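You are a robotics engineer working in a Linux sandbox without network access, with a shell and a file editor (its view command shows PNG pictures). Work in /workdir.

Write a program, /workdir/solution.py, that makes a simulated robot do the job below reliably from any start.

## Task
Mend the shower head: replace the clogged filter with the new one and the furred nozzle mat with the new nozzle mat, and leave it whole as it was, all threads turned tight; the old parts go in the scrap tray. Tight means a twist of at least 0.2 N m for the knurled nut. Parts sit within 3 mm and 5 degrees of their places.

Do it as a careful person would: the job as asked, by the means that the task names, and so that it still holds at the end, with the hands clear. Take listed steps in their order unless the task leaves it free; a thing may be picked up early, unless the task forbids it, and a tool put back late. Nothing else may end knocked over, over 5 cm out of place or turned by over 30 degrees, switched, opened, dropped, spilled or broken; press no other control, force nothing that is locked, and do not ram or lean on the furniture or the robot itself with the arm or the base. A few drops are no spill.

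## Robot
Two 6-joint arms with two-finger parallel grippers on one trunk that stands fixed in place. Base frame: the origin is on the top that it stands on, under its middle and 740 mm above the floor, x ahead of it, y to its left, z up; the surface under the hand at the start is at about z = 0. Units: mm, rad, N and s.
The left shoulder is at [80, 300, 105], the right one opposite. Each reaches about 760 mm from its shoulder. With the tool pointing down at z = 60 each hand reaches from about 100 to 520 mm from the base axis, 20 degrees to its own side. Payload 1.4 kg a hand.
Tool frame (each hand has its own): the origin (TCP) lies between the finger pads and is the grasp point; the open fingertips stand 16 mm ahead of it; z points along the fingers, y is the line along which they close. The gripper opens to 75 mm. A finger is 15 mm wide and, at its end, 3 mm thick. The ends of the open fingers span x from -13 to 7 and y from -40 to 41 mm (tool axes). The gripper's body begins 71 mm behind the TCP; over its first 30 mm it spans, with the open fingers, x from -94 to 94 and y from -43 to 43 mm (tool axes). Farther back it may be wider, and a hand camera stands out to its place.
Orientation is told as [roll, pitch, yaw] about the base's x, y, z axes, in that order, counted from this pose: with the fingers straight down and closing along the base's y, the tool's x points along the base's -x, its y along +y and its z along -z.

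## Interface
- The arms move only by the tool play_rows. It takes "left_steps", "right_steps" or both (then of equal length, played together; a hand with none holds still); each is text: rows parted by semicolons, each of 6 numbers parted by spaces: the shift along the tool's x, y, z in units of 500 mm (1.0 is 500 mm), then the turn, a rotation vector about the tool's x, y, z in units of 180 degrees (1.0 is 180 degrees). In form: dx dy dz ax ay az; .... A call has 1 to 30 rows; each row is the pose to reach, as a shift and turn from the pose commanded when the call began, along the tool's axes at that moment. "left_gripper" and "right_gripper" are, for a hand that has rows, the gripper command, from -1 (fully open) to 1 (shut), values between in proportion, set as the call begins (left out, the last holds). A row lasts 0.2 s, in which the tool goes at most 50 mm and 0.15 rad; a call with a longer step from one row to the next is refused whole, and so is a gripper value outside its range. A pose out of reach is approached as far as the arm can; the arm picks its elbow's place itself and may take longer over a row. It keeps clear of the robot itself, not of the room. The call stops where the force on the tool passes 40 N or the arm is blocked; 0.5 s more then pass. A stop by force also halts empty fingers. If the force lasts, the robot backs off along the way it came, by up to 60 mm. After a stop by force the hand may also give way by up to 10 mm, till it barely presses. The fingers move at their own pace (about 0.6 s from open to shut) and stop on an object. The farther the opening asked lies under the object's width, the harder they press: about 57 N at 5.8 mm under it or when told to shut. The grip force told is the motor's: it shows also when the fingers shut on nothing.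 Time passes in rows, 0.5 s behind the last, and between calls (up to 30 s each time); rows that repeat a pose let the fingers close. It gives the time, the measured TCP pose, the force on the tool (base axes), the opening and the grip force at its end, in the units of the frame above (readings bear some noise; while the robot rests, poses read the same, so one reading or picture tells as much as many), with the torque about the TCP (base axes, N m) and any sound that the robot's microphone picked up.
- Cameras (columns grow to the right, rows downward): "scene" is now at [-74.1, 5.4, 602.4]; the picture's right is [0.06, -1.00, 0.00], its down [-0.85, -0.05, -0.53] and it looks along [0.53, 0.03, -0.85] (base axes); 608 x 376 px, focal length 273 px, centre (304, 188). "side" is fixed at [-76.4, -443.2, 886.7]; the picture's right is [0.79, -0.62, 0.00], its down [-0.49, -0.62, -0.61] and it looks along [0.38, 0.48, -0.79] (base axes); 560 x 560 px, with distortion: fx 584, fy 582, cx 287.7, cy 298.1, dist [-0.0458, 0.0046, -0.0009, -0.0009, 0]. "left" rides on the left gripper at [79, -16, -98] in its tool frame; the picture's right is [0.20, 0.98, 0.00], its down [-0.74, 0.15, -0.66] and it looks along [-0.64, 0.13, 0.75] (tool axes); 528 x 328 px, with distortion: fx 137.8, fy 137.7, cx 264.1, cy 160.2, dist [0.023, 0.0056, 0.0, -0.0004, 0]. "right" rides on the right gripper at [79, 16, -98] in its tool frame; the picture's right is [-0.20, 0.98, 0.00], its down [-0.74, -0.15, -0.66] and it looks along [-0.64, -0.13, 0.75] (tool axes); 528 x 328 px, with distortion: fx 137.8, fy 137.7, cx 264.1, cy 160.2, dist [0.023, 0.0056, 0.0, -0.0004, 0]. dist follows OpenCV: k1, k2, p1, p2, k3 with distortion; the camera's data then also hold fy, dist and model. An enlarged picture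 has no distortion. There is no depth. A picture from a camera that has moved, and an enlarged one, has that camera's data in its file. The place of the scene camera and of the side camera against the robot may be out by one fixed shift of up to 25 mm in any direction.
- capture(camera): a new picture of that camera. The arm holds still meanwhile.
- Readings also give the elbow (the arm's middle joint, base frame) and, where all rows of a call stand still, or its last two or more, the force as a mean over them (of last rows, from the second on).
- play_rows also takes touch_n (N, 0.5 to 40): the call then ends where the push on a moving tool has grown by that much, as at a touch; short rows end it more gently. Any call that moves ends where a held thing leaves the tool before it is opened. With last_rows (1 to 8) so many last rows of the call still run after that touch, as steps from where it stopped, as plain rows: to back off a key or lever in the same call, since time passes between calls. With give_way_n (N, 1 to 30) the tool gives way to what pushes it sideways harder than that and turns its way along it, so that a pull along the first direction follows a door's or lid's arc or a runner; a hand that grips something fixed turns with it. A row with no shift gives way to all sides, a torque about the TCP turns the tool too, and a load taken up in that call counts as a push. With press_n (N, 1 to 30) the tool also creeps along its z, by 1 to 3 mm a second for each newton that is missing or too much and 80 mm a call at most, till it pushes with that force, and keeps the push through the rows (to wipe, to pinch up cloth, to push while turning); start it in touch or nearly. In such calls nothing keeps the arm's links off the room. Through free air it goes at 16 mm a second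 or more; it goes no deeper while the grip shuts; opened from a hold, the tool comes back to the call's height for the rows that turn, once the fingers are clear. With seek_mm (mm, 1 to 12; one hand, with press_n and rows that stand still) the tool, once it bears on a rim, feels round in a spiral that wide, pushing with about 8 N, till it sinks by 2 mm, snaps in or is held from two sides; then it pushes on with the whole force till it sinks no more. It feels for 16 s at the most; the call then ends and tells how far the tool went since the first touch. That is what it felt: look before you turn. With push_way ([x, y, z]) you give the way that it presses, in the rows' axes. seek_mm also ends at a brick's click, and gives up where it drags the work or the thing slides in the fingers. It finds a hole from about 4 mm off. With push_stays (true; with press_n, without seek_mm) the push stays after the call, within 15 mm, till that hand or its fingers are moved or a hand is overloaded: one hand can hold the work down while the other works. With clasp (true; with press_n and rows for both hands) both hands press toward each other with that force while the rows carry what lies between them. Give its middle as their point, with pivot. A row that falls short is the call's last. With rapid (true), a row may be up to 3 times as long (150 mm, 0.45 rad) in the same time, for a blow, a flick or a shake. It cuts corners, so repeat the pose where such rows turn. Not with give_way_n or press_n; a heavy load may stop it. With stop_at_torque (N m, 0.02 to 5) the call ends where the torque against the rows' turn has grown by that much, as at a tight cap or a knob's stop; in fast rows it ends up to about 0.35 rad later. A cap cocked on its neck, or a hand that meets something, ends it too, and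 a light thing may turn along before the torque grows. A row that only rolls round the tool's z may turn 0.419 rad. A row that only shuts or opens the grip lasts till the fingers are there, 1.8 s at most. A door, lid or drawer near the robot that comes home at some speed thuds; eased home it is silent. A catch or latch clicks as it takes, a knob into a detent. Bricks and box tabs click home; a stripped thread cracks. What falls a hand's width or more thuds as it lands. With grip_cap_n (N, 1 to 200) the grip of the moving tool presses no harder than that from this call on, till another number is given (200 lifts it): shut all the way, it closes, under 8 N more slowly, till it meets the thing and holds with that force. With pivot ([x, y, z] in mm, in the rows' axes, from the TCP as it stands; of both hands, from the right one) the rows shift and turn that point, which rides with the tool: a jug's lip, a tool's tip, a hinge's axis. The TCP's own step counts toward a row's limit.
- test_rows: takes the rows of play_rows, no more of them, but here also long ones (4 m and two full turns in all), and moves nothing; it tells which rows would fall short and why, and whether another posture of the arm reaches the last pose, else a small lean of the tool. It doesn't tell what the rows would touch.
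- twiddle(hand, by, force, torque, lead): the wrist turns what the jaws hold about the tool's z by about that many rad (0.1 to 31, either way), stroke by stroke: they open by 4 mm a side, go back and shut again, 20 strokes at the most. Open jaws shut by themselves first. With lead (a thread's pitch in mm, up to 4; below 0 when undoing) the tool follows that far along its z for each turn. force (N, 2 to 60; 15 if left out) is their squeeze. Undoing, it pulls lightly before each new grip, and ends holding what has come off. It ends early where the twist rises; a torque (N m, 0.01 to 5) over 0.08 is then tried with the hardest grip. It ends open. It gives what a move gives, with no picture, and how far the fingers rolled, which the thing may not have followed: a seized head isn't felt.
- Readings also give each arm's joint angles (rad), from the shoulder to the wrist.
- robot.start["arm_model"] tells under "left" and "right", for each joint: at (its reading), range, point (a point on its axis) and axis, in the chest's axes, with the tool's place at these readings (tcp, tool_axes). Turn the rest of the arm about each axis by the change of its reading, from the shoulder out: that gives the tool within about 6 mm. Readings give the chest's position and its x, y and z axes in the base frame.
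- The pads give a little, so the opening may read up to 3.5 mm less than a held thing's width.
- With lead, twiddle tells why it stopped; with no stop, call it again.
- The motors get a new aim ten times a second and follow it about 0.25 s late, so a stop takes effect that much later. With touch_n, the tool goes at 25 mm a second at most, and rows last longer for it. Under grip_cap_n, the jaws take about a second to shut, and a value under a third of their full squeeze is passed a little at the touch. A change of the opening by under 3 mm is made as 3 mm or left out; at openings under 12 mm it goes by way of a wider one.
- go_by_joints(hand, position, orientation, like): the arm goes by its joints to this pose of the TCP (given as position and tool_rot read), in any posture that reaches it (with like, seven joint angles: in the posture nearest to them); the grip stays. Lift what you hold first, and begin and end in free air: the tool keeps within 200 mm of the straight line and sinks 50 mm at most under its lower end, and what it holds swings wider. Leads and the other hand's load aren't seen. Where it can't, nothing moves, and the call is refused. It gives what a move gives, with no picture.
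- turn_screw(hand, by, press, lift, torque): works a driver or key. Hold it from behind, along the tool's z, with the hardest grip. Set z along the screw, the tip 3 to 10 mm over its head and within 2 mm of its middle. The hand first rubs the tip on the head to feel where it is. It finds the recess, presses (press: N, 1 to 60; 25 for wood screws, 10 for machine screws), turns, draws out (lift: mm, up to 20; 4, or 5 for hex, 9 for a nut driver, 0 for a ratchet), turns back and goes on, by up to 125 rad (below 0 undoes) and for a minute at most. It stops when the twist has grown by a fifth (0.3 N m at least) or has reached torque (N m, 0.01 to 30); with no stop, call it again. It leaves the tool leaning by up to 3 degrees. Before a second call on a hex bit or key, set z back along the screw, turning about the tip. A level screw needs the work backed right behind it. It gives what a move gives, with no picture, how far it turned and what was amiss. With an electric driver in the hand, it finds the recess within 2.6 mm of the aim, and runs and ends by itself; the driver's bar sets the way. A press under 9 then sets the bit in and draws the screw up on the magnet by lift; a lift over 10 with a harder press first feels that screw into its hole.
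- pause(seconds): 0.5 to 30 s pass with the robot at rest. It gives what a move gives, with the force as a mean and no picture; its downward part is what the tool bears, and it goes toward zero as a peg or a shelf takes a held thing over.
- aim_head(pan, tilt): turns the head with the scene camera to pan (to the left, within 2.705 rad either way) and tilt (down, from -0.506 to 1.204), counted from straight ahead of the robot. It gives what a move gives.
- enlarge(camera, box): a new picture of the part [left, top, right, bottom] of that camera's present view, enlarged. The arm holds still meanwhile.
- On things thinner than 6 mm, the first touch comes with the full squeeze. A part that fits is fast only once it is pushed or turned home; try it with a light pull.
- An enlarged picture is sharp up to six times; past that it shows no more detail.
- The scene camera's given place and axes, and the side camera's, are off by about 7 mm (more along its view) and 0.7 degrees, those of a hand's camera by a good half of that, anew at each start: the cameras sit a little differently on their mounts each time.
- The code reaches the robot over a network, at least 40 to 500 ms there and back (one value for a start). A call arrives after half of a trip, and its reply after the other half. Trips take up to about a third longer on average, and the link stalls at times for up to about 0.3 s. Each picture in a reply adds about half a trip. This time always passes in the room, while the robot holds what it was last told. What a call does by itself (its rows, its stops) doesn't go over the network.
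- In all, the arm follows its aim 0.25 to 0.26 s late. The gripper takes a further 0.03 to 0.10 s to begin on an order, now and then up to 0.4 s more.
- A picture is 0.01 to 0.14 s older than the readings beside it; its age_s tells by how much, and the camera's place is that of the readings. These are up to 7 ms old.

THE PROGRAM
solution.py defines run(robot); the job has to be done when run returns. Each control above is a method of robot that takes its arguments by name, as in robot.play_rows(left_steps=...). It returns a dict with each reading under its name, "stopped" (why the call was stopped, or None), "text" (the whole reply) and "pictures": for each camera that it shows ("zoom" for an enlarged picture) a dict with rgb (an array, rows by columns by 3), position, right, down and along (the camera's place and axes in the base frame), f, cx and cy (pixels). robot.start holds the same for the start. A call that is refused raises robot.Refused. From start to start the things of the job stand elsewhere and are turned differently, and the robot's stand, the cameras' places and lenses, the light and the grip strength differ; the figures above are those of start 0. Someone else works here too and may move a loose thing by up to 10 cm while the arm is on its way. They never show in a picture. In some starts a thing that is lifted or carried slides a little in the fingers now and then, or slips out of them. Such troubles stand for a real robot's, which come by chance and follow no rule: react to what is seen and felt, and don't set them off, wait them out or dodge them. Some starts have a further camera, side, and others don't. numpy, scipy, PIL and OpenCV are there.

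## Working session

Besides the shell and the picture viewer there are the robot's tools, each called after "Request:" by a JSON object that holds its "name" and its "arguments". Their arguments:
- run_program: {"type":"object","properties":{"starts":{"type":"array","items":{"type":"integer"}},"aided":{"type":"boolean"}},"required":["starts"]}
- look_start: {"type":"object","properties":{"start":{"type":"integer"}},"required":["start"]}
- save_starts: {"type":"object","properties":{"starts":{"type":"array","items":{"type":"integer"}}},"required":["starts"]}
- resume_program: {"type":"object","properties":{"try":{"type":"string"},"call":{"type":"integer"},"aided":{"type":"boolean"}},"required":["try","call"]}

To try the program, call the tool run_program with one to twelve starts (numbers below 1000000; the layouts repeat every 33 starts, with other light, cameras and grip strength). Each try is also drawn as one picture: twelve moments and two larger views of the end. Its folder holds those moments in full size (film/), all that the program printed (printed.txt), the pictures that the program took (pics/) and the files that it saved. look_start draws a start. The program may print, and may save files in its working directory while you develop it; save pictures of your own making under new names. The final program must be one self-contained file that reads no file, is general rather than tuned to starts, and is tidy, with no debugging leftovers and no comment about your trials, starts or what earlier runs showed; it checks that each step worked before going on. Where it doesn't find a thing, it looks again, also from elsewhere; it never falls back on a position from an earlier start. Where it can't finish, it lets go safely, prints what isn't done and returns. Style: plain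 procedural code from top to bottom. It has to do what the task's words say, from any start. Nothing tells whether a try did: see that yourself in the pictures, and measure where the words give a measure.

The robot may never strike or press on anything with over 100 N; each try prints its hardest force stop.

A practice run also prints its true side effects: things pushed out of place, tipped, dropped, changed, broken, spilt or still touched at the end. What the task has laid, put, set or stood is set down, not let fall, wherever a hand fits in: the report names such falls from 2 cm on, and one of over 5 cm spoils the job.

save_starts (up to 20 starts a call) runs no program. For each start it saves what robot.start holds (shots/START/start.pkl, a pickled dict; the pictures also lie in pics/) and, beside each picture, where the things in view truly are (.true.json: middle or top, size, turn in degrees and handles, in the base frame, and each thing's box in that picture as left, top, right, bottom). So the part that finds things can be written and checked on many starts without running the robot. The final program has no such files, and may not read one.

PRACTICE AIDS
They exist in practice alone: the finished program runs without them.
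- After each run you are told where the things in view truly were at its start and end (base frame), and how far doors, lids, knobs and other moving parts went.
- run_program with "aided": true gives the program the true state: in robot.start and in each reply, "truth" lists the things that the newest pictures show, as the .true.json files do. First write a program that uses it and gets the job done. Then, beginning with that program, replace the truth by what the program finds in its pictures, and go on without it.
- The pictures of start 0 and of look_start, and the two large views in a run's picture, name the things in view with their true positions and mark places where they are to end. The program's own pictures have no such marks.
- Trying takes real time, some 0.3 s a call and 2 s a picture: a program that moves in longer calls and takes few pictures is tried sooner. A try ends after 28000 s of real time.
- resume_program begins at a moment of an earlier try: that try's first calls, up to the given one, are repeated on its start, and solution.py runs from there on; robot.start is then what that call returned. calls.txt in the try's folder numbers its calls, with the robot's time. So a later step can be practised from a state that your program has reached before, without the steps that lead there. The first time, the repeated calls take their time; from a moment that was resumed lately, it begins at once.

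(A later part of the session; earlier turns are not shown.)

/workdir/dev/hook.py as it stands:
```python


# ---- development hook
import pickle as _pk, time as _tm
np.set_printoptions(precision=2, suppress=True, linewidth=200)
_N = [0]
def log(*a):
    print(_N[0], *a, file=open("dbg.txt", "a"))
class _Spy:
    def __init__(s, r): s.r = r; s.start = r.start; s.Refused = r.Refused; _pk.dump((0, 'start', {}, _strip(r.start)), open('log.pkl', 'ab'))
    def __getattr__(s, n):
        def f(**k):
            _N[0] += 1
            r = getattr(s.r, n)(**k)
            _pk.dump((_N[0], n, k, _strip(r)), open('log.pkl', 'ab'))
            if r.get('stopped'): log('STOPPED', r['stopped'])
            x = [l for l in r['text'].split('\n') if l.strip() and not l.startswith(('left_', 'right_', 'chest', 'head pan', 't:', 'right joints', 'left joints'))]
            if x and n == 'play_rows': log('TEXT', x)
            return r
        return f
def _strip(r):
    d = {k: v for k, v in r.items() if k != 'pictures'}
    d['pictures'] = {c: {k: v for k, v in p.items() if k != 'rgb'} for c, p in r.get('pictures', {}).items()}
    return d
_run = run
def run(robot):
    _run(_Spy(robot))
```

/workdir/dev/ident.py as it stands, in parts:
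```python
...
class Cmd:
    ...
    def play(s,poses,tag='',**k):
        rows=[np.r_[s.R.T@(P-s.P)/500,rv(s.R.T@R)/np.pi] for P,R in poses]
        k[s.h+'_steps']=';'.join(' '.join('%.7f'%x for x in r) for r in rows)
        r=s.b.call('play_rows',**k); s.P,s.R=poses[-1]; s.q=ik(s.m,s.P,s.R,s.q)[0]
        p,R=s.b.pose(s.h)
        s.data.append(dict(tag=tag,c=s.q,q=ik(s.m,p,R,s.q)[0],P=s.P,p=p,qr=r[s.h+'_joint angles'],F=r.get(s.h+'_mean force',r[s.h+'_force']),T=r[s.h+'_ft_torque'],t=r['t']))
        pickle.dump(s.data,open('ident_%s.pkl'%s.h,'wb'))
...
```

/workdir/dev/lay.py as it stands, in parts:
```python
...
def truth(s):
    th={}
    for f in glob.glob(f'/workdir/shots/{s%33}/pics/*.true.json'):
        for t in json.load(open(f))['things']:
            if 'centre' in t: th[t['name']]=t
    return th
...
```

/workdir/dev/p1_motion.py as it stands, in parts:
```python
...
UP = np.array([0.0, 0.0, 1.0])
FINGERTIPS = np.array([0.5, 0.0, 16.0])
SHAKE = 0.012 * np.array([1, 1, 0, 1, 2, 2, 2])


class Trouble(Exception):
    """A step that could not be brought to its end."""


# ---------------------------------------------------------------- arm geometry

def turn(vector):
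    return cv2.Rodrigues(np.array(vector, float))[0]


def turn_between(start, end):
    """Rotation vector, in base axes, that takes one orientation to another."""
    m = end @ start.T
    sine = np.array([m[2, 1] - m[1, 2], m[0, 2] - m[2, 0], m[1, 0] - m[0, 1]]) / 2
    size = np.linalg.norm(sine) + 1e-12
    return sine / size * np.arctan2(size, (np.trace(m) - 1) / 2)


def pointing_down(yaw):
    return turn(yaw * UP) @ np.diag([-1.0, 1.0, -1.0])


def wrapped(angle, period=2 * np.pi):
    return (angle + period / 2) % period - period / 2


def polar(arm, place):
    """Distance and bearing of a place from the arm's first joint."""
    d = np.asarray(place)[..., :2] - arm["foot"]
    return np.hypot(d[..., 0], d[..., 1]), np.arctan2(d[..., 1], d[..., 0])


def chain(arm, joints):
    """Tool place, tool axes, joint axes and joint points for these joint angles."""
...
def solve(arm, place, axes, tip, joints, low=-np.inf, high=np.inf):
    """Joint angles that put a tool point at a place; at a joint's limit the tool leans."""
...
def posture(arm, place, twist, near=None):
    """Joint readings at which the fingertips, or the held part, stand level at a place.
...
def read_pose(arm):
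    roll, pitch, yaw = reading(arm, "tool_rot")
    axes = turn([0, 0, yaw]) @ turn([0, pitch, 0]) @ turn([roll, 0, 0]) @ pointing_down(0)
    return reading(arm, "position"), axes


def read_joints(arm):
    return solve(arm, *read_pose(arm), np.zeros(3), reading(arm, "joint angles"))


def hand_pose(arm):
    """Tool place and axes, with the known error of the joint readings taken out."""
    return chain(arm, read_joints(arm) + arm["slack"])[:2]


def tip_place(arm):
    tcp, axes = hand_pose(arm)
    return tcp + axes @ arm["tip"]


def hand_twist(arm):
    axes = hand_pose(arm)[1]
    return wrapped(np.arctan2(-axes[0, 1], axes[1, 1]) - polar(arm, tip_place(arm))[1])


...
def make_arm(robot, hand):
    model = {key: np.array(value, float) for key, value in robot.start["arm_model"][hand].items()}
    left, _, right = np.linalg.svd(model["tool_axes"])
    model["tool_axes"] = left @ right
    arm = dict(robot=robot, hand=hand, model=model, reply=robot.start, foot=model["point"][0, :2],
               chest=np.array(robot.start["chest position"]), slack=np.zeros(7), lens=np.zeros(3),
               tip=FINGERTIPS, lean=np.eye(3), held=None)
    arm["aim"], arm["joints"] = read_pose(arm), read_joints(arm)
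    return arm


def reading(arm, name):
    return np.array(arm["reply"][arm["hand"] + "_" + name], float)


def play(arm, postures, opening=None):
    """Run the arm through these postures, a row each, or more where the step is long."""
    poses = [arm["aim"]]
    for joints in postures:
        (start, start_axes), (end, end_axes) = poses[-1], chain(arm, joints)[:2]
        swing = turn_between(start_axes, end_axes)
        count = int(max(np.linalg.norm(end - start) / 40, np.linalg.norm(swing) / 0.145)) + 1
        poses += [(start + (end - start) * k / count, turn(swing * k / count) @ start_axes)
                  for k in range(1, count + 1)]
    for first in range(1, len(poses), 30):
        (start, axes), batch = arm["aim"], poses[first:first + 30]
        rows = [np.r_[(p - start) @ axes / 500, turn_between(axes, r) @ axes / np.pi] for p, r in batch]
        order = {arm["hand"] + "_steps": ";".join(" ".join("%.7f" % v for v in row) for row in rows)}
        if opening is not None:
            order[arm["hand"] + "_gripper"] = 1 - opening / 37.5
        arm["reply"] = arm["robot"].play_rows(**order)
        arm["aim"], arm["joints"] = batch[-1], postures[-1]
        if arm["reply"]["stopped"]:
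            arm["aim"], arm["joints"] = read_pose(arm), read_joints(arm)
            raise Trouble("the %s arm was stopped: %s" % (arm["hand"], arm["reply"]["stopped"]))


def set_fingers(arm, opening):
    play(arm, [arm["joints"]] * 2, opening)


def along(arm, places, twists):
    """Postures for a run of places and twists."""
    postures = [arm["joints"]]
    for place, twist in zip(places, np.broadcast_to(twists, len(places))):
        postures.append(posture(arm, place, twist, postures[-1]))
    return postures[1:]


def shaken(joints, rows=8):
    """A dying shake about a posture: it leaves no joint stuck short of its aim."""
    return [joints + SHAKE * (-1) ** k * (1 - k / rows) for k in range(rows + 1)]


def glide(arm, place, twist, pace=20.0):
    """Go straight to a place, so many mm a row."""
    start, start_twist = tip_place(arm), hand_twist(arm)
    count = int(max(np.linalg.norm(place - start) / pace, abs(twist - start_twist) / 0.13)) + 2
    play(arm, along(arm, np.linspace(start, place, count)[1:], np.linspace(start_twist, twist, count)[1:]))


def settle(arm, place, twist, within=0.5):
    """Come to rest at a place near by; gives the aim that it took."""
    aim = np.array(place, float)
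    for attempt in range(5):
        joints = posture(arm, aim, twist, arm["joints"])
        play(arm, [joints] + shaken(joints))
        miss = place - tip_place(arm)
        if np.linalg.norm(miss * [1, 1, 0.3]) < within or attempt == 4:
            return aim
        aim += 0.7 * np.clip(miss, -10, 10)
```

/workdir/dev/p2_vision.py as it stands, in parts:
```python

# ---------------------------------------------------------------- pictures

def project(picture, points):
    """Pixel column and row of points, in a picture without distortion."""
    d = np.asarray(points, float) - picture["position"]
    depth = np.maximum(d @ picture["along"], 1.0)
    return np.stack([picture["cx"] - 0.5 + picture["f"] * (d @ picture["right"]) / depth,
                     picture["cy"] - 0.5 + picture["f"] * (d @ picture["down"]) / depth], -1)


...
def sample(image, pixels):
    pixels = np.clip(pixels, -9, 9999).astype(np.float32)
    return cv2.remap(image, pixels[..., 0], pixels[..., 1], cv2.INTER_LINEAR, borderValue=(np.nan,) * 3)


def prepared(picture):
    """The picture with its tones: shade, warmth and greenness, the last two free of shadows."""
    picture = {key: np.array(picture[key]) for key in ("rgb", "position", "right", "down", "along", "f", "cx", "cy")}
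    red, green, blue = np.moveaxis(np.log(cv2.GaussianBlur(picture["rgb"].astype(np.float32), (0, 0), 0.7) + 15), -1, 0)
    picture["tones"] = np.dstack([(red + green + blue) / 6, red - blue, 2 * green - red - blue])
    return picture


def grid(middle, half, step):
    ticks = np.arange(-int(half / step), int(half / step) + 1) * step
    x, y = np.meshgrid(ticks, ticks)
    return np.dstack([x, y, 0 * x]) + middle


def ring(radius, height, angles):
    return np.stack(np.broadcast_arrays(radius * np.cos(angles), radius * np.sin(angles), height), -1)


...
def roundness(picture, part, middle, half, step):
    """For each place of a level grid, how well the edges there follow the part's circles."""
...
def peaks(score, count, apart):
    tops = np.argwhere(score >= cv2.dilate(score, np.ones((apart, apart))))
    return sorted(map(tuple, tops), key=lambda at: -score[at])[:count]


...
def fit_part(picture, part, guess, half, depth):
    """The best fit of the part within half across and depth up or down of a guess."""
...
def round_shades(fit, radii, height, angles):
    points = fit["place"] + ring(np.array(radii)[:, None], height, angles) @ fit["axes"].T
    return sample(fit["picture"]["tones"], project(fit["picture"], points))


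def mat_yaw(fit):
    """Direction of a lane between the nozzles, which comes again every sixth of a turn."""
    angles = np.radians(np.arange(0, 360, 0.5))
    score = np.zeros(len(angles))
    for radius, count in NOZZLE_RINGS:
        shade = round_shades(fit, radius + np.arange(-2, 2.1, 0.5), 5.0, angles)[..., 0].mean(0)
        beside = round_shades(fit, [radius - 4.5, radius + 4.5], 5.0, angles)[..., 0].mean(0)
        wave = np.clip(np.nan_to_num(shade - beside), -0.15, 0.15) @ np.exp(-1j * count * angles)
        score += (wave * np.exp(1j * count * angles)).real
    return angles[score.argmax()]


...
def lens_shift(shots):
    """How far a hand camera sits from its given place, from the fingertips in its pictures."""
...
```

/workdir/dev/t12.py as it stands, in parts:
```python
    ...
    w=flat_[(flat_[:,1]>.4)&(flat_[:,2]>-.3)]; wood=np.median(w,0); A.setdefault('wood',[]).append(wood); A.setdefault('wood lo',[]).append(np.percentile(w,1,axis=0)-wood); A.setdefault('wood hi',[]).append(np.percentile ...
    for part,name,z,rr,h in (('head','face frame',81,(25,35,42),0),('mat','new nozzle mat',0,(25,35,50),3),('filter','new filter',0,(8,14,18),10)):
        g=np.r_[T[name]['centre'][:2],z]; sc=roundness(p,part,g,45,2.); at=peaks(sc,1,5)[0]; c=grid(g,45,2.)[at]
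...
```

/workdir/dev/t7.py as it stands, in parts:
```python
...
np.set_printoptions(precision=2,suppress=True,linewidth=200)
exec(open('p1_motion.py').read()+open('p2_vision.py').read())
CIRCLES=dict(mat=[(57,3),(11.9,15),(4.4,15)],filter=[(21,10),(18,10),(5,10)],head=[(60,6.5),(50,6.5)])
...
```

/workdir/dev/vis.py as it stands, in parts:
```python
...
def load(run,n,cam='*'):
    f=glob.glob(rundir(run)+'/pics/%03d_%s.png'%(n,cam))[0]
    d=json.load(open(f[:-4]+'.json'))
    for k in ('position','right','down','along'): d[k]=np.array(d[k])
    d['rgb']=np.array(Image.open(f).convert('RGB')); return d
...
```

```bash
cd /workdir/dev; python3 - <<'E'
s=open('p1_motion.py').read()
s=s.replace('''SHAKE = 0.012 * np.array([1, 1, 0, 1, 2, 2, 2])
''','''SHAKE = 0.012 * np.array([1, 1, 0, 1, 2, 2, 2])
REACH = 470.0
CARRY_HEIGHT = 45.0
# Points on one side of the hand: tool x, distance out from the finger's pad, height over the fingertips.
FINGER_OUTLINE = ((6, 3, 0), (-5, 3, 0), (8, 7, 20), (-24, 6, 20), (8, 12, 41), (-18, 12, 41), (-45, 8, 41),
                  (9, 20, 62), (-25, 18, 62), (-60, 14, 62), (10, 25, 76), (-35, 24, 76), (-75, 20, 76))
BODY_OUTLINE = ((-94, 43, 87), (-94, 0, 87), (-50, 43, 87), (94, 28, 95), (65, 28, 95), (94, 0, 95))

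STUD_TOP = 107.5
PITCH = 1.25
TRAY_HALF = np.array([100.0, 80.0])
TRAY_FLOOR, TRAY_RIM = 4.0, 25.0
NOZZLE_RINGS = ((26, 12), (35, 18), (44, 24))
# Clear edges of each thing: radius, and height over its underside.
CIRCLES = {
    "head": ((60, 6.5), (50, 6.5)),
    "frame": ((60, 6.5), (50, 6.5), (17.5, 16), (4.6, 16)),
    "mat": ((57, 3), (11.9, 15), (4.4, 15)),
    "filter": ((22, 10), (19, 10), (5.4, 10)),
    "bowl": ((58, 10), (54, 10)),
    "nut": ((13.3, 13.5),),
}
SEAT = {"bowl": 68.0, "filter": 68.0, "mat": 78.0, "frame": 81.0, "head": 81.0, "nut": 97.0}
GRIP_WIDTH = {"filter": 42.0, "mat": 23.0, "frame": 34.0, "nut": 26.5}
GRIP_HEIGHT = {"filter": 2.0, "mat": 5.5, "frame": 8.5, "nut": 2.5}
HOLE_HEIGHT = {"filter": 0.0, "mat": 0.0, "frame": 12.0, "nut": 0.0}
''')
s=s.replace('''        aim += 0.7 * np.clip(miss, -10, 10)
''','''        aim += np.clip(miss, -10, 10) * (0.8 if np.linalg.norm(miss) > 2.5 else 0.4)


def sink(arm, aim, twist, lowest):
    """Lower the hand till something bears it or it is at the lowest height; gives its height."""
    height = tip_place(arm)[2]
    while height > lowest and aim[2] > lowest - 12:
        play(arm, along(arm, aim - np.outer([1, 2, 3], UP), twist))
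        aim, before, height = aim - 3 * UP, height, tip_place(arm)[2]
        if before - height < 1 and height - aim[2] > 4.5 or height - aim[2] > 10:
            play(arm, along(arm, [np.r_[aim[:2], height - 1]], twist))
            break
    return height
''')
s=s.replace('''    for attempt in range(5):
        joints = posture''','''    for attempt in range(4):
        joints = posture''').replace('attempt == 4','attempt == 3').replace('within=0.5','within=0.6')
s=s.replace('''def hand_twist(arm):
    axes = hand_pose(arm)[1]
    return wrapped(np.arctan2(-axes[0, 1], axes[1, 1]) - polar(arm, tip_place(arm))[1])
''','''def hand_yaw(arm):
    axes = hand_pose(arm)[1]
    return np.arctan2(-axes[0, 1], axes[1, 1])


def hand_twist(arm):
    return wrapped(hand_yaw(arm) - polar(arm, tip_place(arm))[1])
''')
s=s.replace('''               tip=FINGERTIPS, lean=np.eye(3), held=None)
    arm["aim"], arm["joints"] = read_pose(arm), read_joints(arm)
''','''               side=np.sign(model["point"][0, 1]), tip=FINGERTIPS, lean=np.eye(3), spin=0.0,
               held=None, stand=None, parked=False)
    arm["aim"], arm["joints"] = read_pose(arm), read_joints(arm)
    tcp, axes = arm["aim"]
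    arm["camera"] = moved(prepared(robot.start["pictures"][hand]), axes.T, -tcp @ axes)
''')
s=s.replace('''    poses = [arm["aim"]]
''','''    poses, arm["parked"] = [arm["aim"]], False
''')
open('p1_motion.py','w').write(s)
s=open('p2_vision.py').read()
s=s.replace('''def grid(middle''','''def moved(picture, rotation, shift):
    """The picture with its camera turned and shifted."""
    turned = {key: rotation @ picture[key] for key in ("right", "down", "along")}
    return {**picture, **turned, "position": rotation @ picture["position"] + shift}


def hand_picture(arm, place=None, radius=0.0):
    """What the hand's camera sees within a radius of a place, or all that it sees."""
    (tcp, axes), (read_tcp, read_axes) = hand_pose(arm), read_pose(arm)
    size = np.array(arm["camera"]["rgb"].shape[1::-1])
    low, high = np.zeros(2), size
    if place is not None:
        pixels = project(arm["camera"], (place + ring(radius, 8, np.arange(0, 6.3, 0.2)) - tcp) @ axes - arm["lens"])
        low = np.clip(pixels.min(0), 0, size - 60)
        high = np.clip(pixels.max(0), low + 60, size)
    reply = arm["robot"].enlarge(camera=arm["hand"], box=[int(v) for v in (*low, *high)])
    rotation = axes @ read_axes.T
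    return moved(prepared(reply["pictures"]["zoom"]), rotation, tcp + axes @ arm["lens"] - rotation @ read_tcp)


def colours(picture, points):
    """Tones at these points, counted from the tone of the table's wood in that picture."""
    tones = picture["tones"].reshape(-1, 3)
    wooden = tones[(tones[:, 1] > 0.3) & (tones[:, 2] > -0.25)]
    return sample(picture["tones"], project(picture, points)) - np.median(wooden if len(wooden) else tones, 0)


def is_wood(colour):
    return (colour[..., 1] > -0.25) & (colour[..., 2] > -0.3)


def is_red(colour):
    return (colour[..., 1] > -0.25) & (colour[..., 2] < -0.45)


def grid(middle''')
s=s.replace('''"""Direction of a lane between the nozzles, which comes again every sixth of a turn."""''','''"""Direction of a straight row of nozzles, which comes again every sixth of a turn."""''').replace('''    return angles[score.argmax()]
''','''    return angles[score.argmin()]


def frame_yaw(fit):
    """Direction of one of the frame's three spokes."""
    angles, radii = np.radians(np.arange(0, 360, 0.5)), np.arange(26, 48, 0.5)
    tones = round_shades(fit, radii, 6.0, angles)
    across = (np.roll(tones, -1, 1) - np.roll(tones, 1, 1)) / (2 * angles[1] * radii[:, None, None])
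    across, outward = (across ** 2).sum(-1), (np.gradient(tones, 0.5, axis=0) ** 2).sum(-1)
    edges = np.nan_to_num((across - outward) / (across + outward + 0.06 ** 2))
    score = sum(np.roll(row, side * round(2.0 / radius / angles[1])) for row, radius in zip(edges, radii) for side in (-1, 1))
    score = sum(np.roll(score, k) for k in range(-2, 3))
    return angles[score.reshape(3, -1).sum(0).argmax()]


# ---------------------------------------------------------------- the tray

def tray_gap(points, middle, yaw):
    """How far points lie outside the tray's outline; below zero inside it."""
    return (np.abs((points - middle) @ turn(yaw * UP))[..., :2] - TRAY_HALF).max(-1)


def fit_tray(picture, guess, half, rises):
    """The red rectangle near a guess: the middle of its foot and the way of its long side, or None."""
    best, near = None, grid(0, 140, 4.0)
    for rise in rises:
        points = grid(guess + rise * UP, half, 4.0)
        colour = colours(picture, points + (TRAY_RIM - 2) * UP)
        red = is_red(colour)
        if red.sum() < 250:
            continue
        for yaw in np.radians(np.arange(0, 180, 3)):
            inside = np.clip(0.5 - tray_gap(near, 0, yaw) / 8, 0, 1)
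            score = fftconvolve(1.0 * red - is_wood(colour), inside, "same") / red.sum()
            if score.max() > (best["score"] if best else 0.6):
                best = dict(score=score.max(), place=points.reshape(-1, 3)[score.argmax()], yaw=yaw)
    return best


# ---------------------------------------------------------------- the hands' cameras
''').replace('cameras\n\n\ndef','cameras\n\ndef')
s+='''

def calibrate_camera(arm):
    """Find the camera's true seat; against a dark ground the hand turns and tries again."""
    for twist in (0.0, -0.8, 0.8, -1.6, 1.6):
        glide(arm, tip_place(arm), twist * arm["side"])
        shots = []
        for opening in (26, 45, 75):
            set_fingers(arm, opening)
            picture = arm["robot"].enlarge(camera=arm["hand"], box=[205, 96, 323, 169])["pictures"]["zoom"]
            shots.append((prepared(picture), read_pose(arm), reading(arm, "opening")))
        shift = lens_shift(shots)
        if shift is not None:
            arm["lens"] = shift
            return
    raise Trouble("the %s camera does not show the fingertips" % arm["hand"])
'''
open('p2_vision.py','w').write(s)
E
cat > p3_job.py <<'E'


# ---------------------------------------------------------------- the table

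CELL = 4.0
TABLE = grid(np.array([200.0, 0.0, 0.0]), 800, CELL)


def kind_of(name):
    return name.split()[-1]


def radius_of(name):
    return CIRCLES[kind_of(name)][0][0]


def apart(points, place):
    return np.linalg.norm((np.asarray(points) - place)[..., :2], axis=-1)


def room_in(free):
    return cv2.distanceTransform(free.astype(np.uint8), cv2.DIST_L2, 5) * CELL


def on_map(cells, points):
    return sample(cells.astype(np.float32), (points - TABLE[0, 0])[..., :2] / CELL)


def stand_place(job, arm, twist=0.0):
    """The foot of the stud's axis, as this arm reckons it with its hand at this twist."""
    if arm["stand"] is None:
        return job["places"]["head"]
    return arm["stand"]["foot"] + [np.cos(twist), np.sin(twist)] @ arm["stand"]["sway"]


def scene_picture(job, box=None):
    robot = job["robot"]
    reply = robot.enlarge(camera="scene", box=box) if box else robot.capture(camera="scene")
    return moved(prepared(reply["pictures"]["zoom" if box else "scene"]), np.eye(3), job["scene shift"])


def behind_arms(job, picture):
    """The cells of the table that the arms hide in a scene picture."""
    mask = np.zeros(picture["rgb"].shape[:2], np.float32)
    for arm in job["arms"]:
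        tcp, axes, _, points = chain(arm, read_joints(arm))
        knots = [np.r_[arm["foot"], 0], *points, tcp, tcp + axes @ arm["camera"]["position"]]
        for point in np.linspace(knots[:-1], knots[1:], 8).reshape(-1, 3):
            depth = (point - picture["position"]) @ picture["along"]
            if depth > 50:
                cv2.circle(mask, project(picture, point).astype(int).tolist(), int(80 * picture["f"] / depth), 1, -1)
    return ~(sample(mask, project(picture, TABLE)) < 0.5)


def map_table(job):
    """Note where the table is bare and where large unknown things, like the leaflet, stand."""
    picture = scene_picture(job)
    colour, hidden = colours(picture, TABLE), behind_arms(job, picture)
    job["bare"] = is_wood(colour) | job["bare"] & hidden
    unknown = ~(is_wood(colour) | is_red(colour) | hidden)
    for name, place in job["places"].items():
        top = place + (SEAT["head"] if name == "head" else 0) * UP
        sight = top - picture["position"]
        for middle in (place, top - sight * top[2] / sight[2]):
            unknown &= apart(TABLE, middle) > radius_of(name) + 15
    large = cv2.morphologyEx(unknown.astype(np.uint8), cv2.MORPH_OPEN, np.ones((17, 17))) > 0
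    job["tall"] = large | job["tall"] & hidden
    return picture


def skyline(job, arm, without=None):
    """The height of what stands on each cell of the table."""
    heights = 400.0 * job["tall"]
    stand = stand_place(job, arm)
    things = [(place, radius_of(name), 16) for name, place in job["places"].items() if name not in (without, "head")]
    things += [(stand, 60, 88 if "frame" in job["stack"] else 80), (stand, 10, 113)]
    things += [(np.r_[other["foot"], 0], 55, 400) for other in job["arms"]]
    for place, radius, top in things:
        heights = np.maximum(heights, top * (apart(TABLE, place) < radius))
    wall = np.abs(tray_gap(TABLE, job["tray"]["place"], job["tray"]["yaw"]) + 2) < 3
    return np.maximum(heights, TRAY_RIM * wall)


def best_twist(job, arm, name, place, twists=None):
    """The twist that reaches a part at a place level and leaves the hand the most room."""
    twists = np.arange(-1.9, 1.91, 0.1) if twists is None else np.array(twists)
    heights, half = skyline(job, arm, name), GRIP_WIDTH[kind_of(name)] / 2 + 9
    ways = np.exp(1j * (polar(arm, place)[1] + twists))
    room = np.full(len(twists), 25.0)
    for x, y, height in [(x, y + half, height) for x, y, height in FINGER_OUTLINE] + list(BODY_OUTLINE):
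        blocked = heights > max(place[2] + height - 4, 1)
        spots = np.outer([-x + 1j * y, -x - 1j * y], ways)
        points = place + np.dstack([spots.real, spots.imag, 0 * spots.real])
        room = np.minimum(room, on_map(room_in(~blocked) - room_in(blocked), points).min(0))
    upright = [-chain(arm, posture(arm, place + 30 * UP, twist) + arm["slack"])[1][2] @ arm["lean"][:, 2] for twist in twists]
    lean = np.degrees(np.arccos(np.clip(upright, -1, 1)))
    return twists[np.argmax(room - 1.5 * lean - 1.5 * np.abs(twists - hand_twist(arm)))]


def free_spot(job, name, arms):
    """A bare place for a part, in easy reach of these arms and not far to carry."""
    map_table(job)
    heights = skyline(job, arms[0], name)
    room = room_in(job["bare"] & (heights == 0)) - max(radius_of(name), 35)
    cost = apart(TABLE, tip_place(arms[0])) + 15 * np.maximum(0, 35 - room)
    cost += 5 * np.maximum(0, 135 - room_in(heights < 200)) + 5 * np.maximum(0, 100 - room_in(heights < 50))
    for arm in job["arms"]:
        distance, bearing = polar(arm, TABLE)
        if any(arm is user for user in arms):
            cost += 4 * np.maximum(0, np.abs(distance - 290) - 90)
            cost[(distance > REACH - 20) | (np.abs(bearing) > 1.7)] = np.inf
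        else:
            cost += np.clip(3 * (REACH + 30 - distance), 0, 250)
    cost[room < 10] = np.inf
    if np.isinf(cost.min()):
        raise Trouble("there is no free place for the " + name)
    return TABLE.reshape(-1, 3)[cost.argmin()]


def safe_height(job, arm, points):
    """The height at which the hand and its load pass over everything near these points."""
    return np.interp(apart(points, stand_place(job, arm)), [150, 190], [126 if arm["stand"] else 145, CARRY_HEIGHT])


def travel(job, arm, place, twist, height=0.0):
    """Rise, cross the table and end over a place, at a safe height or the one given if that is higher."""
    start, start_twist = tip_place(arm), hand_twist(arm)
    count = int(max(apart(start, place) / 18, abs(twist - start_twist) / 0.12, (height - start[2]) / 15)) + 2
    distance, bearing = polar(arm, np.linspace(start, place, count))
    distance = np.maximum(distance, np.minimum(np.linspace(distance[0], distance[-1], count), 220))
    path = np.r_[arm["foot"], 0] + ring(distance, 0, bearing)
    path[:, 2] = np.maximum(safe_height(job, arm, path), np.linspace(min(start[2], 150), height, count))
    rise = np.linspace(start, path[0], int(abs(path[0, 2] - start[2]) / 12) + 2)
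    twists = np.r_[np.full(len(rise), start_twist), np.linspace(start_twist, twist, count)]
    play(arm, along(arm, np.r_[rise, path], twists))


def park(job, arm, bearing=0.2):
    if not arm["parked"] or bearing != 0.2:
        travel(job, arm, np.r_[arm["foot"], 0] + ring(195, 0, bearing * arm["side"]), 0.0, 150)
        arm["parked"] = bearing == 0.2


def make_way(job, arm):
    for other in job["arms"]:
        if other is not arm:
            park(job, other)


def nearest_arm(job, place):
    return min(job["arms"], key=lambda arm: polar(arm, place)[0])


# ---------------------------------------------------------------- searching

def views(job):
    """Pictures of the table, from one standpoint after another."""
    for arm in job["arms"]:
        park(job, arm)
    picture = map_table(job)
    yield picture
    rows, columns = picture["rgb"].shape[:2]
    for left, top in ((0.25, 0.25), (0.05, 0.1), (0.45, 0.1), (0.05, 0.45), (0.45, 0.45)):
        yield scene_picture(job, [int(v) for v in np.array([left, top, left + 0.5, top + 0.5]) * [columns, rows, columns, rows]])
    if "head" in job["places"]:
        arm = nearest_arm(job, job["places"]["head"])
        for twist in (0.0, 1.5, -1.5):
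            travel(job, arm, stand_place(job, arm), twist, 140)
            yield hand_picture(arm)
    for arm in job["arms"]:
        make_way(job, arm)
        for bearing in (0.9, 0.3, -0.3, -0.9):
            park(job, arm, bearing)
            yield hand_picture(arm)
            yield scene_picture(job)
        park(job, arm)
    pan, tilt = job["robot"].start["head pan, tilt"]
    for other_pan in (-0.8, 0.8):
        job["robot"].aim_head(pan=other_pan, tilt=1.0)
        picture = scene_picture(job)
        job["robot"].aim_head(pan=pan, tilt=min(tilt, 1.2))
        yield picture


def looks_like(name, picture, place):
    """Whether the colours on and around a round thing are those of the part."""
    angles, radius = np.arange(0, 6.28, 0.15), radius_of(name)
    inside = colours(picture, place + ring(radius * np.array([[0.45], [0.6], [0.75]]), CIRCLES[kind_of(name)][0][1], angles))
    around = colours(picture, place + ring(radius + np.array([[15], [25]]), 0, angles))
    coolest, warmest = WARMTH[name]
    fitting = (inside[..., 1] > coolest) & (inside[..., 1] < warmest) & ~is_red(inside)
    return fitting.mean() > 0.5 and (is_wood(around) | is_red(around)).mean() > 0.3


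def spot(job, name, picture):
    """Where a picture shows the part, or None."""
    middle = np.array([250.0, 0.0, SEAT["head"] if name == "head" else 0.0])
    score, points = roundness(picture, kind_of(name), middle, 650, 2.0), grid(middle, 650, 2.0)
    taken = [(place, radius_of(other)) for other, place in job["places"].items() if other != name]
    taken += [(place, 25) for place in job["false leads"]] + [(np.zeros(3), 70)]
    for at in peaks(score, 15, 9):
        place = points[at]
        if (score[at] > 0.45 and 90 < polar(nearest_arm(job, place), place)[0] < 600
                and all(apart(place, other) > radius for other, radius in taken) and looks_like(name, picture, place)):
            return place * [1, 1, 0]
    return None


def find(job, names):
    """Look for these things till all are found."""
    missing = list(names)
    for picture in views(job):
        for name in list(missing):
            found = fit_tray(picture, TABLE[200, 200], 700, [-8]) if name == "tray" else spot(job, name, picture)
            if found is not None:
                (job if name == "tray" else job["places"])[name] = found
                missing.remove(name)
        if not missing:
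            return
    raise Trouble("found no " + " and no ".join(missing))


# ---------------------------------------------------------------- measuring from close by

def look(arm, kind, guess, half, depth):
    picture = hand_picture(arm, guess, radius_of(kind) + half + 10)
    return fit_part(picture, kind, guess, half, depth)


def level_by(arm, fit, trust=1.0):
    """Put the tilt that a level thing seems to have down to the wrist; gives the thing's place anew."""
    joints = read_joints(arm)
    tcp, axes, joint_axes, _ = chain(arm, joints + arm["slack"])
    change = np.zeros(7)
    change[4:6] = np.linalg.solve(joint_axes[4:6, :2].T, np.cross(fit["axes"][:, 2], UP)[:2])
    arm["slack"] = np.clip(arm["slack"] + trust * change, -0.16, 0.16)
    new_tcp, new_axes = hand_pose(arm)
    return new_tcp + new_axes @ ((fit["place"] - tcp) @ axes)


def go_to_stand(job, arm, twist):
    make_way(job, arm)
    if arm["stand"]:
        arm["slack"] = arm["stand"]["slack"]
    travel(job, arm, stand_place(job, arm, twist), twist)


def look_at_stand(job, arm, foot, half, depth):
    """Fit the uppermost wide part on the stand; the fit also tells the foot of the axis."""
    kind = ("bowl", "bowl", "mat", "frame", "head")[len(job["stack"])]
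    fit = look(arm, kind, foot + SEAT[kind] * UP, half, depth)
    if fit["share"] < 0.45:
        raise Trouble("the %s is not seen on the stand" % kind)
    return fit, SEAT[kind] * UP


def learn_stand(job, arm, twists):
    """Measure the stand with this arm, at each of these twists of the hand."""
    go_to_stand(job, arm, twists[0])
    fit, seat = look_at_stand(job, arm, stand_place(job, arm), 60, 20)
    foot, feet = level_by(arm, fit) - seat, []
    for twist in twists:
        glide(arm, foot + 122 * UP, twist)
        fit, seat = look_at_stand(job, arm, foot, 16, 8)
        feet.append((fit["place"] if feet else level_by(arm, fit)) - seat)
    terms = np.c_[np.full(len(twists), 1000.0), np.cos(twists), np.sin(twists)]
    solution = np.linalg.lstsq(terms, np.array(feet), rcond=None)[0]
    arm["stand"] = dict(slack=arm["slack"], foot=1000 * solution[0], sway=solution[1:])


def check_stand(job, arm):
    """Measure the stand afresh, from where parts are taken off and put on."""
    twist = WORK_TWIST * arm["side"]
    if arm["stand"] is None:
        learn_stand(job, arm, [twist])
    go_to_stand(job, arm, twist)
    foot = stand_place(job, arm, twist)
    play(arm, shaken(posture(arm, foot + 117 * UP, twist, arm["joints"])), 75)
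    fit, seat = look_at_stand(job, arm, foot, 12, 8)
    shift = fit["place"] - seat - foot
    if np.linalg.norm(shift) > 5 or fit["axes"][2, 2] < np.cos(0.07):
        raise Trouble("the uppermost part does not sit right on the stand")
    arm["stand"]["foot"] = arm["stand"]["foot"] + shift
    return fit


def check_grip(arm):
    """Measure how the held part sits in the fingers; gives how far it has slid."""
    kind = kind_of(arm["held"])
    tcp, axes = hand_pose(arm)
    fit = look(arm, kind, tip_place(arm), 12, 8)
    if fit["share"] < 0.3:
        raise Trouble("the %s is not seen in the hand" % arm["held"])
    before, arm["tip"] = arm["tip"], (fit["place"] - tcp) @ axes
    if kind in ("mat", "frame"):
        arm["lean"] = turn(np.cross(UP, -fit["axes"][:, 2] @ axes))
        arm["spin"] = (mat_yaw(fit) + np.pi / 6 if kind == "mat" else frame_yaw(fit)) - hand_yaw(arm)
    return np.linalg.norm(arm["tip"] - before)


# ---------------------------------------------------------------- taking and setting down

def holds(arm, name):
    return abs(reading(arm, "opening") - GRIP_WIDTH[kind_of(name)] + 1) < 3.5


def note_held(arm, name):
    arm["held"], arm["lean"] = name, np.eye(3)
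    arm["tip"] = FINGERTIPS + (GRIP_HEIGHT[kind_of(name)] if name else 0) * UP


def grasp(arm, name, place, twist):
    """Come down round a part from above and shut the fingers on it."""
    kind = kind_of(name)
    set_fingers(arm, GRIP_WIDTH[kind] + 20)
    glide(arm, place + 20 * UP, twist, 12)
    glide(arm, place + (GRIP_HEIGHT[kind] + 2) * UP, twist, 5)
    settle(arm, place + GRIP_HEIGHT[kind] * UP, twist, 1.0)
    set_fingers(arm, 0)
    if not holds(arm, name):
        let_go(arm, name)
        raise Trouble("the fingers did not get the " + name)


def let_go(arm, name):
    set_fingers(arm, min(75, max(GRIP_WIDTH[kind_of(name)], reading(arm, "opening")) + 16))
    note_held(arm, None)
    glide(arm, tip_place(arm) + 25 * UP, hand_twist(arm), 6)


def lay_down(arm, place, twist):
    """Set the held part down at a place; gives where it lies."""
    name = arm["held"]
    glide(arm, place + 18 * UP, twist, 10)
    height = sink(arm, place + 18 * UP, twist, place[2] - 30)
    if not -28 < height - place[2] < 17:
        raise Trouble("the %s finds no level rest" % name)
    place = tip_place(arm)
    let_go(arm, name)
    return place


def set_aside(job, arm, also_for=()):
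    name = arm["held"]
    place = free_spot(job, name, [arm, *also_for])
    twist = best_twist(job, arm, name, place)
    travel(job, arm, place, twist)
    check_grip(arm)
    job["places"][name] = lay_down(arm, place, twist)


def pick_up(job, arm, name):
    """Take a part from the table, looking till it lies right under the hand."""
    kind, place = kind_of(name), job["places"][name] * [1, 1, 0]
    make_way(job, arm)
    for _ in range(4):
        twist = best_twist(job, arm, name, place)
        travel(job, arm, place, twist)
        set_fingers(arm, GRIP_WIDTH[kind] + 20)
        for half in (60, 25):
            fit = look(arm, kind, place, half, 20)
            if fit["share"] < 0.4:
                job["false leads"].append(job["places"].pop(name))
                raise Trouble("the %s is not where it was thought to be" % name)
            before, place = place, level_by(arm, fit, LEVEL_TRUST[kind])
            job["places"][name] = place
            if half == 25 or apart(place, before) > 20:
                break
            glide(arm, place + 28 * UP, twist, 12)
        if half == 25 and apart(place, before) < 12:
            grasp(arm, name, place, twist)
            note_held(arm, name)
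            del job["places"][name]
            glide(arm, place + 25 * UP, twist, 6)
            check_grip(arm)
            return
    raise Trouble("the %s does not stay in one place" % name)


def take_off(job, arm, name):
    """Take the uppermost part off the stud."""
    kind, twist = kind_of(name), WORK_TWIST * arm["side"]
    fit = check_stand(job, arm)
    if kind == "nut":
        job.setdefault("spokes", frame_yaw(fit))
        twist = unscrew(job, arm)
    else:
        grasp(arm, name, stand_place(job, arm, twist) + SEAT[kind] * UP, twist)
    note_held(arm, name)
    glide(arm, stand_place(job, arm, twist) + (STUD_TOP + 12) * UP, twist, 3)
    if not holds(arm, name):
        raise Trouble("the %s stayed on the stud" % name)
    job["stack"].pop()


def fetch(job, arm, name):
    """Get a part into this hand, by way of the table if only the other hand reaches it."""
    for _ in range(3):
        taker = next((other for other in job["arms"] if other["held"] == name), None)
        if taker is None:
            mounted = name in job["stack"]
            if not mounted and name not in job["places"]:
                find(job, [name])
            place = job["places"]["head" if mounted else name]
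            taker = arm if polar(arm, place)[0] < REACH - 20 * mounted else nearest_arm(job, place)
            (take_off if mounted else pick_up)(job, taker, name)
        if taker is arm:
            return
        set_aside(job, taker, [arm])
    raise Trouble("the %s cannot be handed over" % name)


def scrap(job, arm):
    """Lay the held part on the tray's floor, the mat toward one end and the filter at the other."""
    name, settled = arm["held"], False
    make_way(job, arm)
    for _ in range(6):
        tray = job["tray"]
        ways = ring(np.array([1, -1]), 0, tray["yaw"])
        if name == "old mat":
            job["filter end"] = min(ways, key=lambda way: abs(polar(arm, tray["place"] + 64 * way)[0] - 300))
        way = max(ways, key=lambda way: way @ job["filter end"])
        place = tray["place"] + (-21 if name == "old mat" else 63) * way + TRAY_FLOOR * UP
        if settled:
            job["places"][name] = lay_down(arm, place, hand_twist(arm))
            return
        travel(job, arm, place, best_twist(job, arm, name, place))
        check_grip(arm)
        seen = fit_tray(hand_picture(arm), tray["place"] * [1, 1, 0], 260, np.arange(-16, 17, 4))
        if seen is None:
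            find(job, ["tray"])
        else:
            job["tray"], settled = seen, apart(seen["place"], tray["place"]) < 8
    raise Trouble("the tray does not stay in one place")


# ---------------------------------------------------------------- the stud and its thread

def search_pattern(step):
    """Offsets to try in turn round a hole's expected place."""
    return np.r_[np.zeros((2, 3)), ring(step, 0, np.arange(6) * np.pi / 3), ring(2 * step, 0, np.arange(12) * np.pi / 6)]


def mounting_twist(job, arm):
    """The twist at which the held part has the turn that the shower head's parts had."""
    usual, period = WORK_TWIST * arm["side"], {"mat": np.pi / 3, "frame": 2 * np.pi / 3}.get(kind_of(arm["held"]))
    if period is None:
        return usual
    twist = usual + wrapped(job["spokes"] - arm["spin"] - polar(arm, stand_place(job, arm, usual))[1] - usual, period)
    return twist - arm["side"] * period * (abs(twist) > 1.9)


def mount(job, arm):
    """Thread the held part onto the stud and lower it to its seat."""
    name = arm["held"]
    kind = kind_of(name)
    mouth = STUD_TOP - HOLE_HEIGHT[kind]
    go_to_stand(job, arm, mounting_twist(job, arm))
    for count, offset in enumerate(search_pattern(1.5)):
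        if count % 4 < 2:
            check_grip(arm)
        twist = mounting_twist(job, arm)
        foot = stand_place(job, arm, twist) + offset
        aim = settle(arm, foot + (mouth + 4) * UP, twist)
        if sink(arm, aim, twist, foot[2] + mouth - 5) < foot[2] + mouth - 4:
            break
        glide(arm, foot + (mouth + 6) * UP, twist)
    else:
        set_aside(job, arm)
        check_stand(job, arm)
        raise Trouble("the %s does not go onto the stud" % name)
    aim = np.r_[tip_place(arm)[:2], foot[2] + SEAT[kind] + 4]
    glide(arm, aim, twist, 2)
    if sink(arm, aim, twist, aim[2] - 10) > aim[2]:
        raise Trouble("the %s sticks on the stud" % name)
    job["stack"].append(name)
    let_go(arm, name)
    check_stand(job, arm)


def roll(job, arm, twists, heights, opening=None, offset=0.0):
    """Turn the hand about the stud from one twist and height to another."""
    count = int(abs(twists[1] - twists[0]) / 0.14) + 2
    twists = np.linspace(*twists, count)
    places = [stand_place(job, arm, twist) + offset + height * UP for twist, height in zip(twists, np.linspace(*heights, count))]
    play(arm, along(arm, places, twists), opening)


def grip_nut(job, arm, twist, raised):
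    """Take a new grip on the nut, which stands so far over its seat; gives the height of the grip."""
    height = SEAT["nut"] + GRIP_HEIGHT["nut"] + raised
    set_fingers(arm, 50)
    roll(job, arm, (hand_twist(arm), twist), (tip_place(arm)[2] - stand_place(job, arm, twist)[2], height))
    for _ in range(3):
        settle(arm, stand_place(job, arm, twist) + height * UP, twist, 1.2)
        set_fingers(arm, 0)
        if holds(arm, "nut"):
            return height
        height += 2 if reading(arm, "opening") > GRIP_WIDTH["nut"] else -3
        set_fingers(arm, 50)
    raise Trouble("the fingers do not get the nut")


def comes_off(arm):
    """Pull lightly on the nut; the hand stays up if the nut follows."""
    start, twist, joints = tip_place(arm), hand_twist(arm), arm["joints"]
    glide(arm, start + 8 * UP, twist, 3)
    if tip_place(arm)[2] - start[2] > 4 and holds(arm, "nut"):
        return True
    play(arm, [joints] * 2)
    return False


def unscrew(job, arm):
    """Undo the nut stroke by stroke till it comes off; gives the twist at which it did."""
    lead = PITCH * STROKE / np.pi
    for stroke in range(30):
        height = grip_nut(job, arm, -STROKE, min(0.9 * lead * stroke, 7))
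        roll(job, arm, (-STROKE, STROKE), (height, height + lead))
        if comes_off(arm):
            return STROKE
    raise Trouble("the nut does not come off")


def start_nut(job, arm):
    """Set the held nut on the stud and turn it till its thread has taken."""
    go_to_stand(job, arm, STROKE)
    for offset in search_pattern(2.0)[1:]:
        foot = stand_place(job, arm, STROKE) + offset
        glide(arm, foot + (STUD_TOP + 8) * UP, STROKE)
        aim = settle(arm, foot + (STUD_TOP + 4) * UP, STROKE)
        height = sink(arm, aim, STROKE, foot[2] + SEAT["nut"]) - foot[2]
        roll(job, arm, (STROKE, -STROKE), (height - 4, height - 5), offset=offset)
        roll(job, arm, (-STROKE, -STROKE), (height - 5, height - 1), offset=offset)
        if not comes_off(arm):
            job["stack"].append("nut")
            let_go(arm, "nut")
            return
    raise Trouble("the nut's thread does not take")


def tighten(job, arm):
    """Run the nut down till it has stood against the full grip in two strokes running."""
    lead, torques = PITCH * STROKE / np.pi, []
    for stroke in range(24):
        raised = max(0, 6.5 - lead * stroke)
        height = grip_nut(job, arm, STROKE, raised)
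        roll(job, arm, (STROKE, -STROKE), (height, height - min(lead, raised)))
        torques.append(reading(arm, "ft_torque")[2])
        if stroke > 12 and min(torques[-2:]) > np.median(torques[:10]) + 0.15:
            let_go(arm, "nut")
            return
    raise Trouble("the nut does not come tight")


# ---------------------------------------------------------------- the job

def recover(job):
    """Take stock of both hands after a step has failed."""
    for arm in job["arms"]:
        name = arm["held"]
        if name and not holds(arm, name):
            if name not in job["stack"]:
                job["places"][name] = tip_place(arm) * [1, 1, 0]
            note_held(arm, None)


def move_part(job, name, put):
    """Bring one part to where it belongs, trying again after a mishap."""
    job["false leads"] = []
    for attempt in range(8):
        arm = nearest_arm(job, job["places"]["head"])
        if put is scrap and polar(arm, job["tray"]["place"])[0] > REACH - 20:
            arm = nearest_arm(job, job["tray"]["place"])
        try:
            fetch(job, arm, name)
            put(job, arm)
            return
        except Trouble:
            if attempt == 7:
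                raise
            recover(job)


def prepare(job):
    """Clear the view, calibrate the hands' cameras and find the things of the job."""
    for arm in job["arms"]:
        start = tip_place(arm)
        glide(arm, np.r_[start[:2], max(start[2], 135)], hand_twist(arm))
        glide(arm, np.r_[arm["foot"], 150] + ring(195, 0, 0.2 * arm["side"]), 0.0, 30)
        calibrate_camera(arm)
        glide(arm, tip_place(arm), 0.0)
        arm["parked"] = True
    find(job, ["head"])
    arm = nearest_arm(job, job["places"]["head"])
    learn_stand(job, arm, [0.0, -STROKE * arm["side"], STROKE * arm["side"]])
    job["scene shift"] = (stand_place(job, arm) - job["places"]["head"]) * [1, 1, 0]
    job["places"]["head"] = job["places"]["head"] + job["scene shift"]
    job["bare"][:] = job["tall"][:] = False
    find(job, ["tray", "new mat", "new filter"])
    map_table(job)
    return arm


def run(robot):
    job = {"robot": robot, "arms": [make_arm(robot, "left"), make_arm(robot, "right")],
           "stack": ["old filter", "old mat", "frame", "nut"], "places": {}, "false leads": [],
           "scene shift": np.zeros(3), "bare": np.zeros(TABLE.shape[:2], bool), "tall": np.zeros(TABLE.shape[:2], bool)}
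    try:
        arm = prepare(job)
        move_part(job, "nut", set_aside)
        move_part(job, "frame", set_aside)
        move_part(job, "old mat", scrap)
        move_part(job, "old filter", scrap)
        check_stand(job, arm)
        move_part(job, "new filter", mount)
        move_part(job, "new mat", mount)
        move_part(job, "frame", mount)
        move_part(job, "nut", start_nut)
        tighten(job, arm)
        check_stand(job, arm)
    except Trouble as trouble:
        print("Not done:", trouble)
    for arm in job["arms"]:
        park(job, arm)
E
python3 - <<'E'
s=open('/workdir/dev/p1_motion.py').read()
s=s.replace('''CARRY_HEIGHT = 45.0
''','''CARRY_HEIGHT = 45.0
WORK_TWIST = 1.2
STROKE = 1.5
''').replace('''"nut": 0.0}
''','''"nut": 0.0}
LEVEL_TRUST = {"filter": 0.5, "mat": 1.0, "frame": 1.0, "nut": 0.0}
# Bounds on each thing's warmth of colour, counted from the table's.
WARMTH = {"head": (-0.55, -0.1), "new mat": (-0.8, -0.48), "old mat": (-0.48, -0.1), "new filter": (-1.2, -0.45),
          "old filter": (-0.35, 0.4), "frame": (-1.2, 0.4), "nut": (-1.0, -0.2)}
''')
open('/workdir/dev/p1_motion.py','w').write(s)
E
cat >> hook.py <<'E'
def _brief(v):
    if isinstance(v, dict):
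        if 'hand' in v: return v['hand'][0].upper()
        if 'arms' in v: return ''
        if 'share' in v: return 'fit%s tilt%s %.2f' % (v['place'].round(1), np.degrees(turn_between(np.eye(3), v['axes']))[:2].round(1), v['share'])
        if 'rgb' in v: return 'pic'
        return '{' + ' '.join(_brief(x) for x in v.values()) + '}'
    if isinstance(v, np.ndarray): return str(v.round(1)) if v.size < 8 else 'arr'
    if isinstance(v, (float, np.floating)): return '%.2f' % v
    if isinstance(v, (tuple, list)): return '(' + ' '.join(_brief(x) for x in v) + ')'
    return getattr(v, '__name__', str(v))
_D = [0]
def _wrap(n, pre=False):
    f = globals()[n]
    def g(*a, **k):
        head = ' ' * _D[0] + n + ' ' + ' '.join(_brief(x) for x in a)
        if pre: log(head)
        _D[0] += 1
        try: r = f(*a, **k)
        except Trouble as e:
            if not hasattr(e, 'told'): log(head, 'TROUBLE', e); e.told = 1
            raise
        finally: _D[0] -= 1
        arm = next((x for x in a if isinstance(x, dict) and 'hand' in x), None)
        x = ''
        if n in ('settle', 'sink', 'roll', 'comes_off', 'grasp', 'grip_nut'): x = 'at%s F%s Tz%.2f o%.1f g%.0f' % (tip_place(arm).round(1), reading(arm, 'force').round(), reading(arm, 'ft_torque')[2], reading(arm, 'opening'), reading(arm, 'grip_force'))
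        if n == 'check_grip': x = 'tip%s lean%s spin%.1f' % (arm['tip'].round(1), np.degrees(turn_between(np.eye(3), arm['lean']))[:2].round(1), np.degrees(arm['spin']))
        if n == 'level_by': x = np.degrees(arm['slack'][4:6]).round(1)
        if n == 'fit_part':
            p = {k: v for k, v in a[0].items() if k != 'tones'}; p['rgb'] = cv2.imencode('.png', p['rgb'])[1]
            _pk.dump((p, a[1:], {k: v for k, v in r.items() if k != 'picture'}), open('fit_%04d_%s.pkl' % (_N[0], a[1]), 'wb'))
        if not pre: log(head, '->', _brief(r) if r is not None else '', x)
        return r
    g.__name__ = n; globals()[n] = g
for _n in 'move_part pick_up take_off set_aside scrap mount start_nut tighten find check_stand recover'.split():
    if _n in globals(): _wrap(_n, True)
for _n in 'fit_part fit_tray spot settle sink roll comes_off grasp check_grip level_by free_spot best_twist lens_shift frame_yaw'.split():
    if _n in globals(): _wrap(_n)
E
cat > build.sh <<'E'
cd /workdir/dev
if [ "$1" = final ]; then cat p1_motion.py p2_vision.py p3_job.py > ../solution.py; else cat p1_motion.py p2_vision.py p3_job.py $1 hook.py > ../solution.py; fi
cat p1_motion.py p2_vision.py p3_job.py > S.py; cd ..; python3 -c "import solution"; wc -l dev/S.py
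E
sh build.sh; cat > t13.py <<'E'
from S import *
import pickle,lay,glob,time
np.set_printoptions(precision=0,suppress=True,linewidth=200)
for s in range(33):
    class Rb: start=pickle.load(open('../shots/%d/start.pkl'%s,'rb'))
    job={"arms":[make_arm(Rb,'left'),make_arm(Rb,'right')],'places':{},'false leads':[]}; p=prepared(Rb.start['pictures']['scene']); T=lay.truth(s); o=[]; t=time.time()
    for n,tn in (('head','face frame'),('new mat','new nozzle mat'),('new filter','new filter')):
        c=spot(job,n,p)
        if c is not None: job['places'][n]=c
        o.append(None if c is None else (c-T[tn]['centre'])[:2])
    tr=fit_tray(p,TABLE[200,200],700,[-8]); o.append(tr and ((tr['place']-T['scrap tray']['centre'])[:2],round(wrapped(np.degrees(tr['yaw'])-T['scrap tray']['yaw'],180)),round(float(tr['score']),2)))
    print(s,*o[:3],*(o[3] or [None]),end=' | ' if s%2==0 else '\n')
print(time.time()-t)
E
python3 t13.py
```

```text
1116 dev/S.py
0 [11.  7.] [10. 13.] [10. 10.] [16.  2.] 0 0.9 | 1 [ 3. 13.] [-2. 17.] [-2. 15.] [2. 6.] 0 0.89
2 [  7. -14.] [ 12. -19.] [  4. -17.] [ 9. -6.] 0 0.9 | 3 [25. -9.] [23. -4.] [ 23. -10.] [ 32. -11.] 1 0.89
4 [0. 2.] [ 0. 10.] [-3.  4.] [ 2. -7.] -1 0.88 | 5 [6. 0.] [2. 2.] [6. 7.] [7. 2.] 1 0.92
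6 [ 7. -8.] [ 5. -5.] [14. -8.] [  7. -13.] 1 0.89 | 7 [10.  8.] [ 4. 19.] [ 4. 10.] [6. 1.] -4 0.86
8 [-10.   8.] [-6.  3.] [-10.   3.] [-7. 12.] -2 0.9 | 9 [ 12. -16.] [16. -8.] [15. -9.] [ 13. -25.] -1 0.9
10 [-4.  1.] [-7.  1.] [-4.  0.] [ 1. -1.] 1 0.92 | 11 [10.  8.] [ 5. 10.] [8. 7.] [ 8. 12.] 0 0.88
12 [ 4. -3.] [0. 1.] [-1. -1.] [  2. -10.] 4 0.87 | 13 [23. 15.] [19. 16.] [18. 21.] [11. 15.] 0 0.94
14 [ 2. 19.] [ 3. 23.] [ 2. 27.] [ 6. 18.] -2 0.91 | 15 [4. 9.] [-4. 14.] [ 4. 13.] [8. 7.] 0 0.84
16 [17.  1.] [17.  7.] [17.  5.] [16.  4.] 0 0.92 | 17 [ 7. -5.] [ 2. -3.] [ 5. -8.] [ 2. -9.] -1 0.88
18 [20.  5.] [15. 10.] [16.  4.] [25. -2.] 2 0.9 | 19 [ -2. -23.] [ -3. -23.] [ -1. -23.] [ -1. -28.] 0 0.91
20 [ 18. -24.] [ 18. -20.] None [ 27. -32.] 1 0.91 | 21 [  8. -16.] [  6. -12.] [  5. -16.] [ 15. -21.] 0 0.92
22 [-1. -7.] None [ 8. -5.] [6. 3.] 1 0.88 | 23 [11.  7.] [18. 11.] [ 8. 10.] [11. -1.] 1 0.86
24 [ 6. -3.] [4. 9.] [12.  7.] [11. -9.] 1 0.91 | 25 [-6.  4.] [-6.  4.] [-7.  5.] [-6.  4.] 0 0.94
26 [-4.  3.] [-5.  6.] [1. 1.] [-3. -3.] 0 0.9 | 27 [-11.   2.] [-14.   2.] [-12.   2.] [-12.  -3.] 0 0.91
28 [ 5. -2.] [-4.  1.] [ 5. -9.] [ 8. -3.] 5 0.85 | 29 [11. -9.] [ 9. -4.] [20. -1.] [ 19. -19.] -2 0.85
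30 [ 4. -3.] [ 6. 11.] [-2.  2.] [  7. -16.] 0 0.85 | 31 [ 6. -2.] [7. 1.] [3. 0.] [10. -6.] -1 0.89
32 [-9.  3.] [-13.   8.] [-9. 13.] [-4.  3.] 2 0.93 | 0.7520251274108887
```

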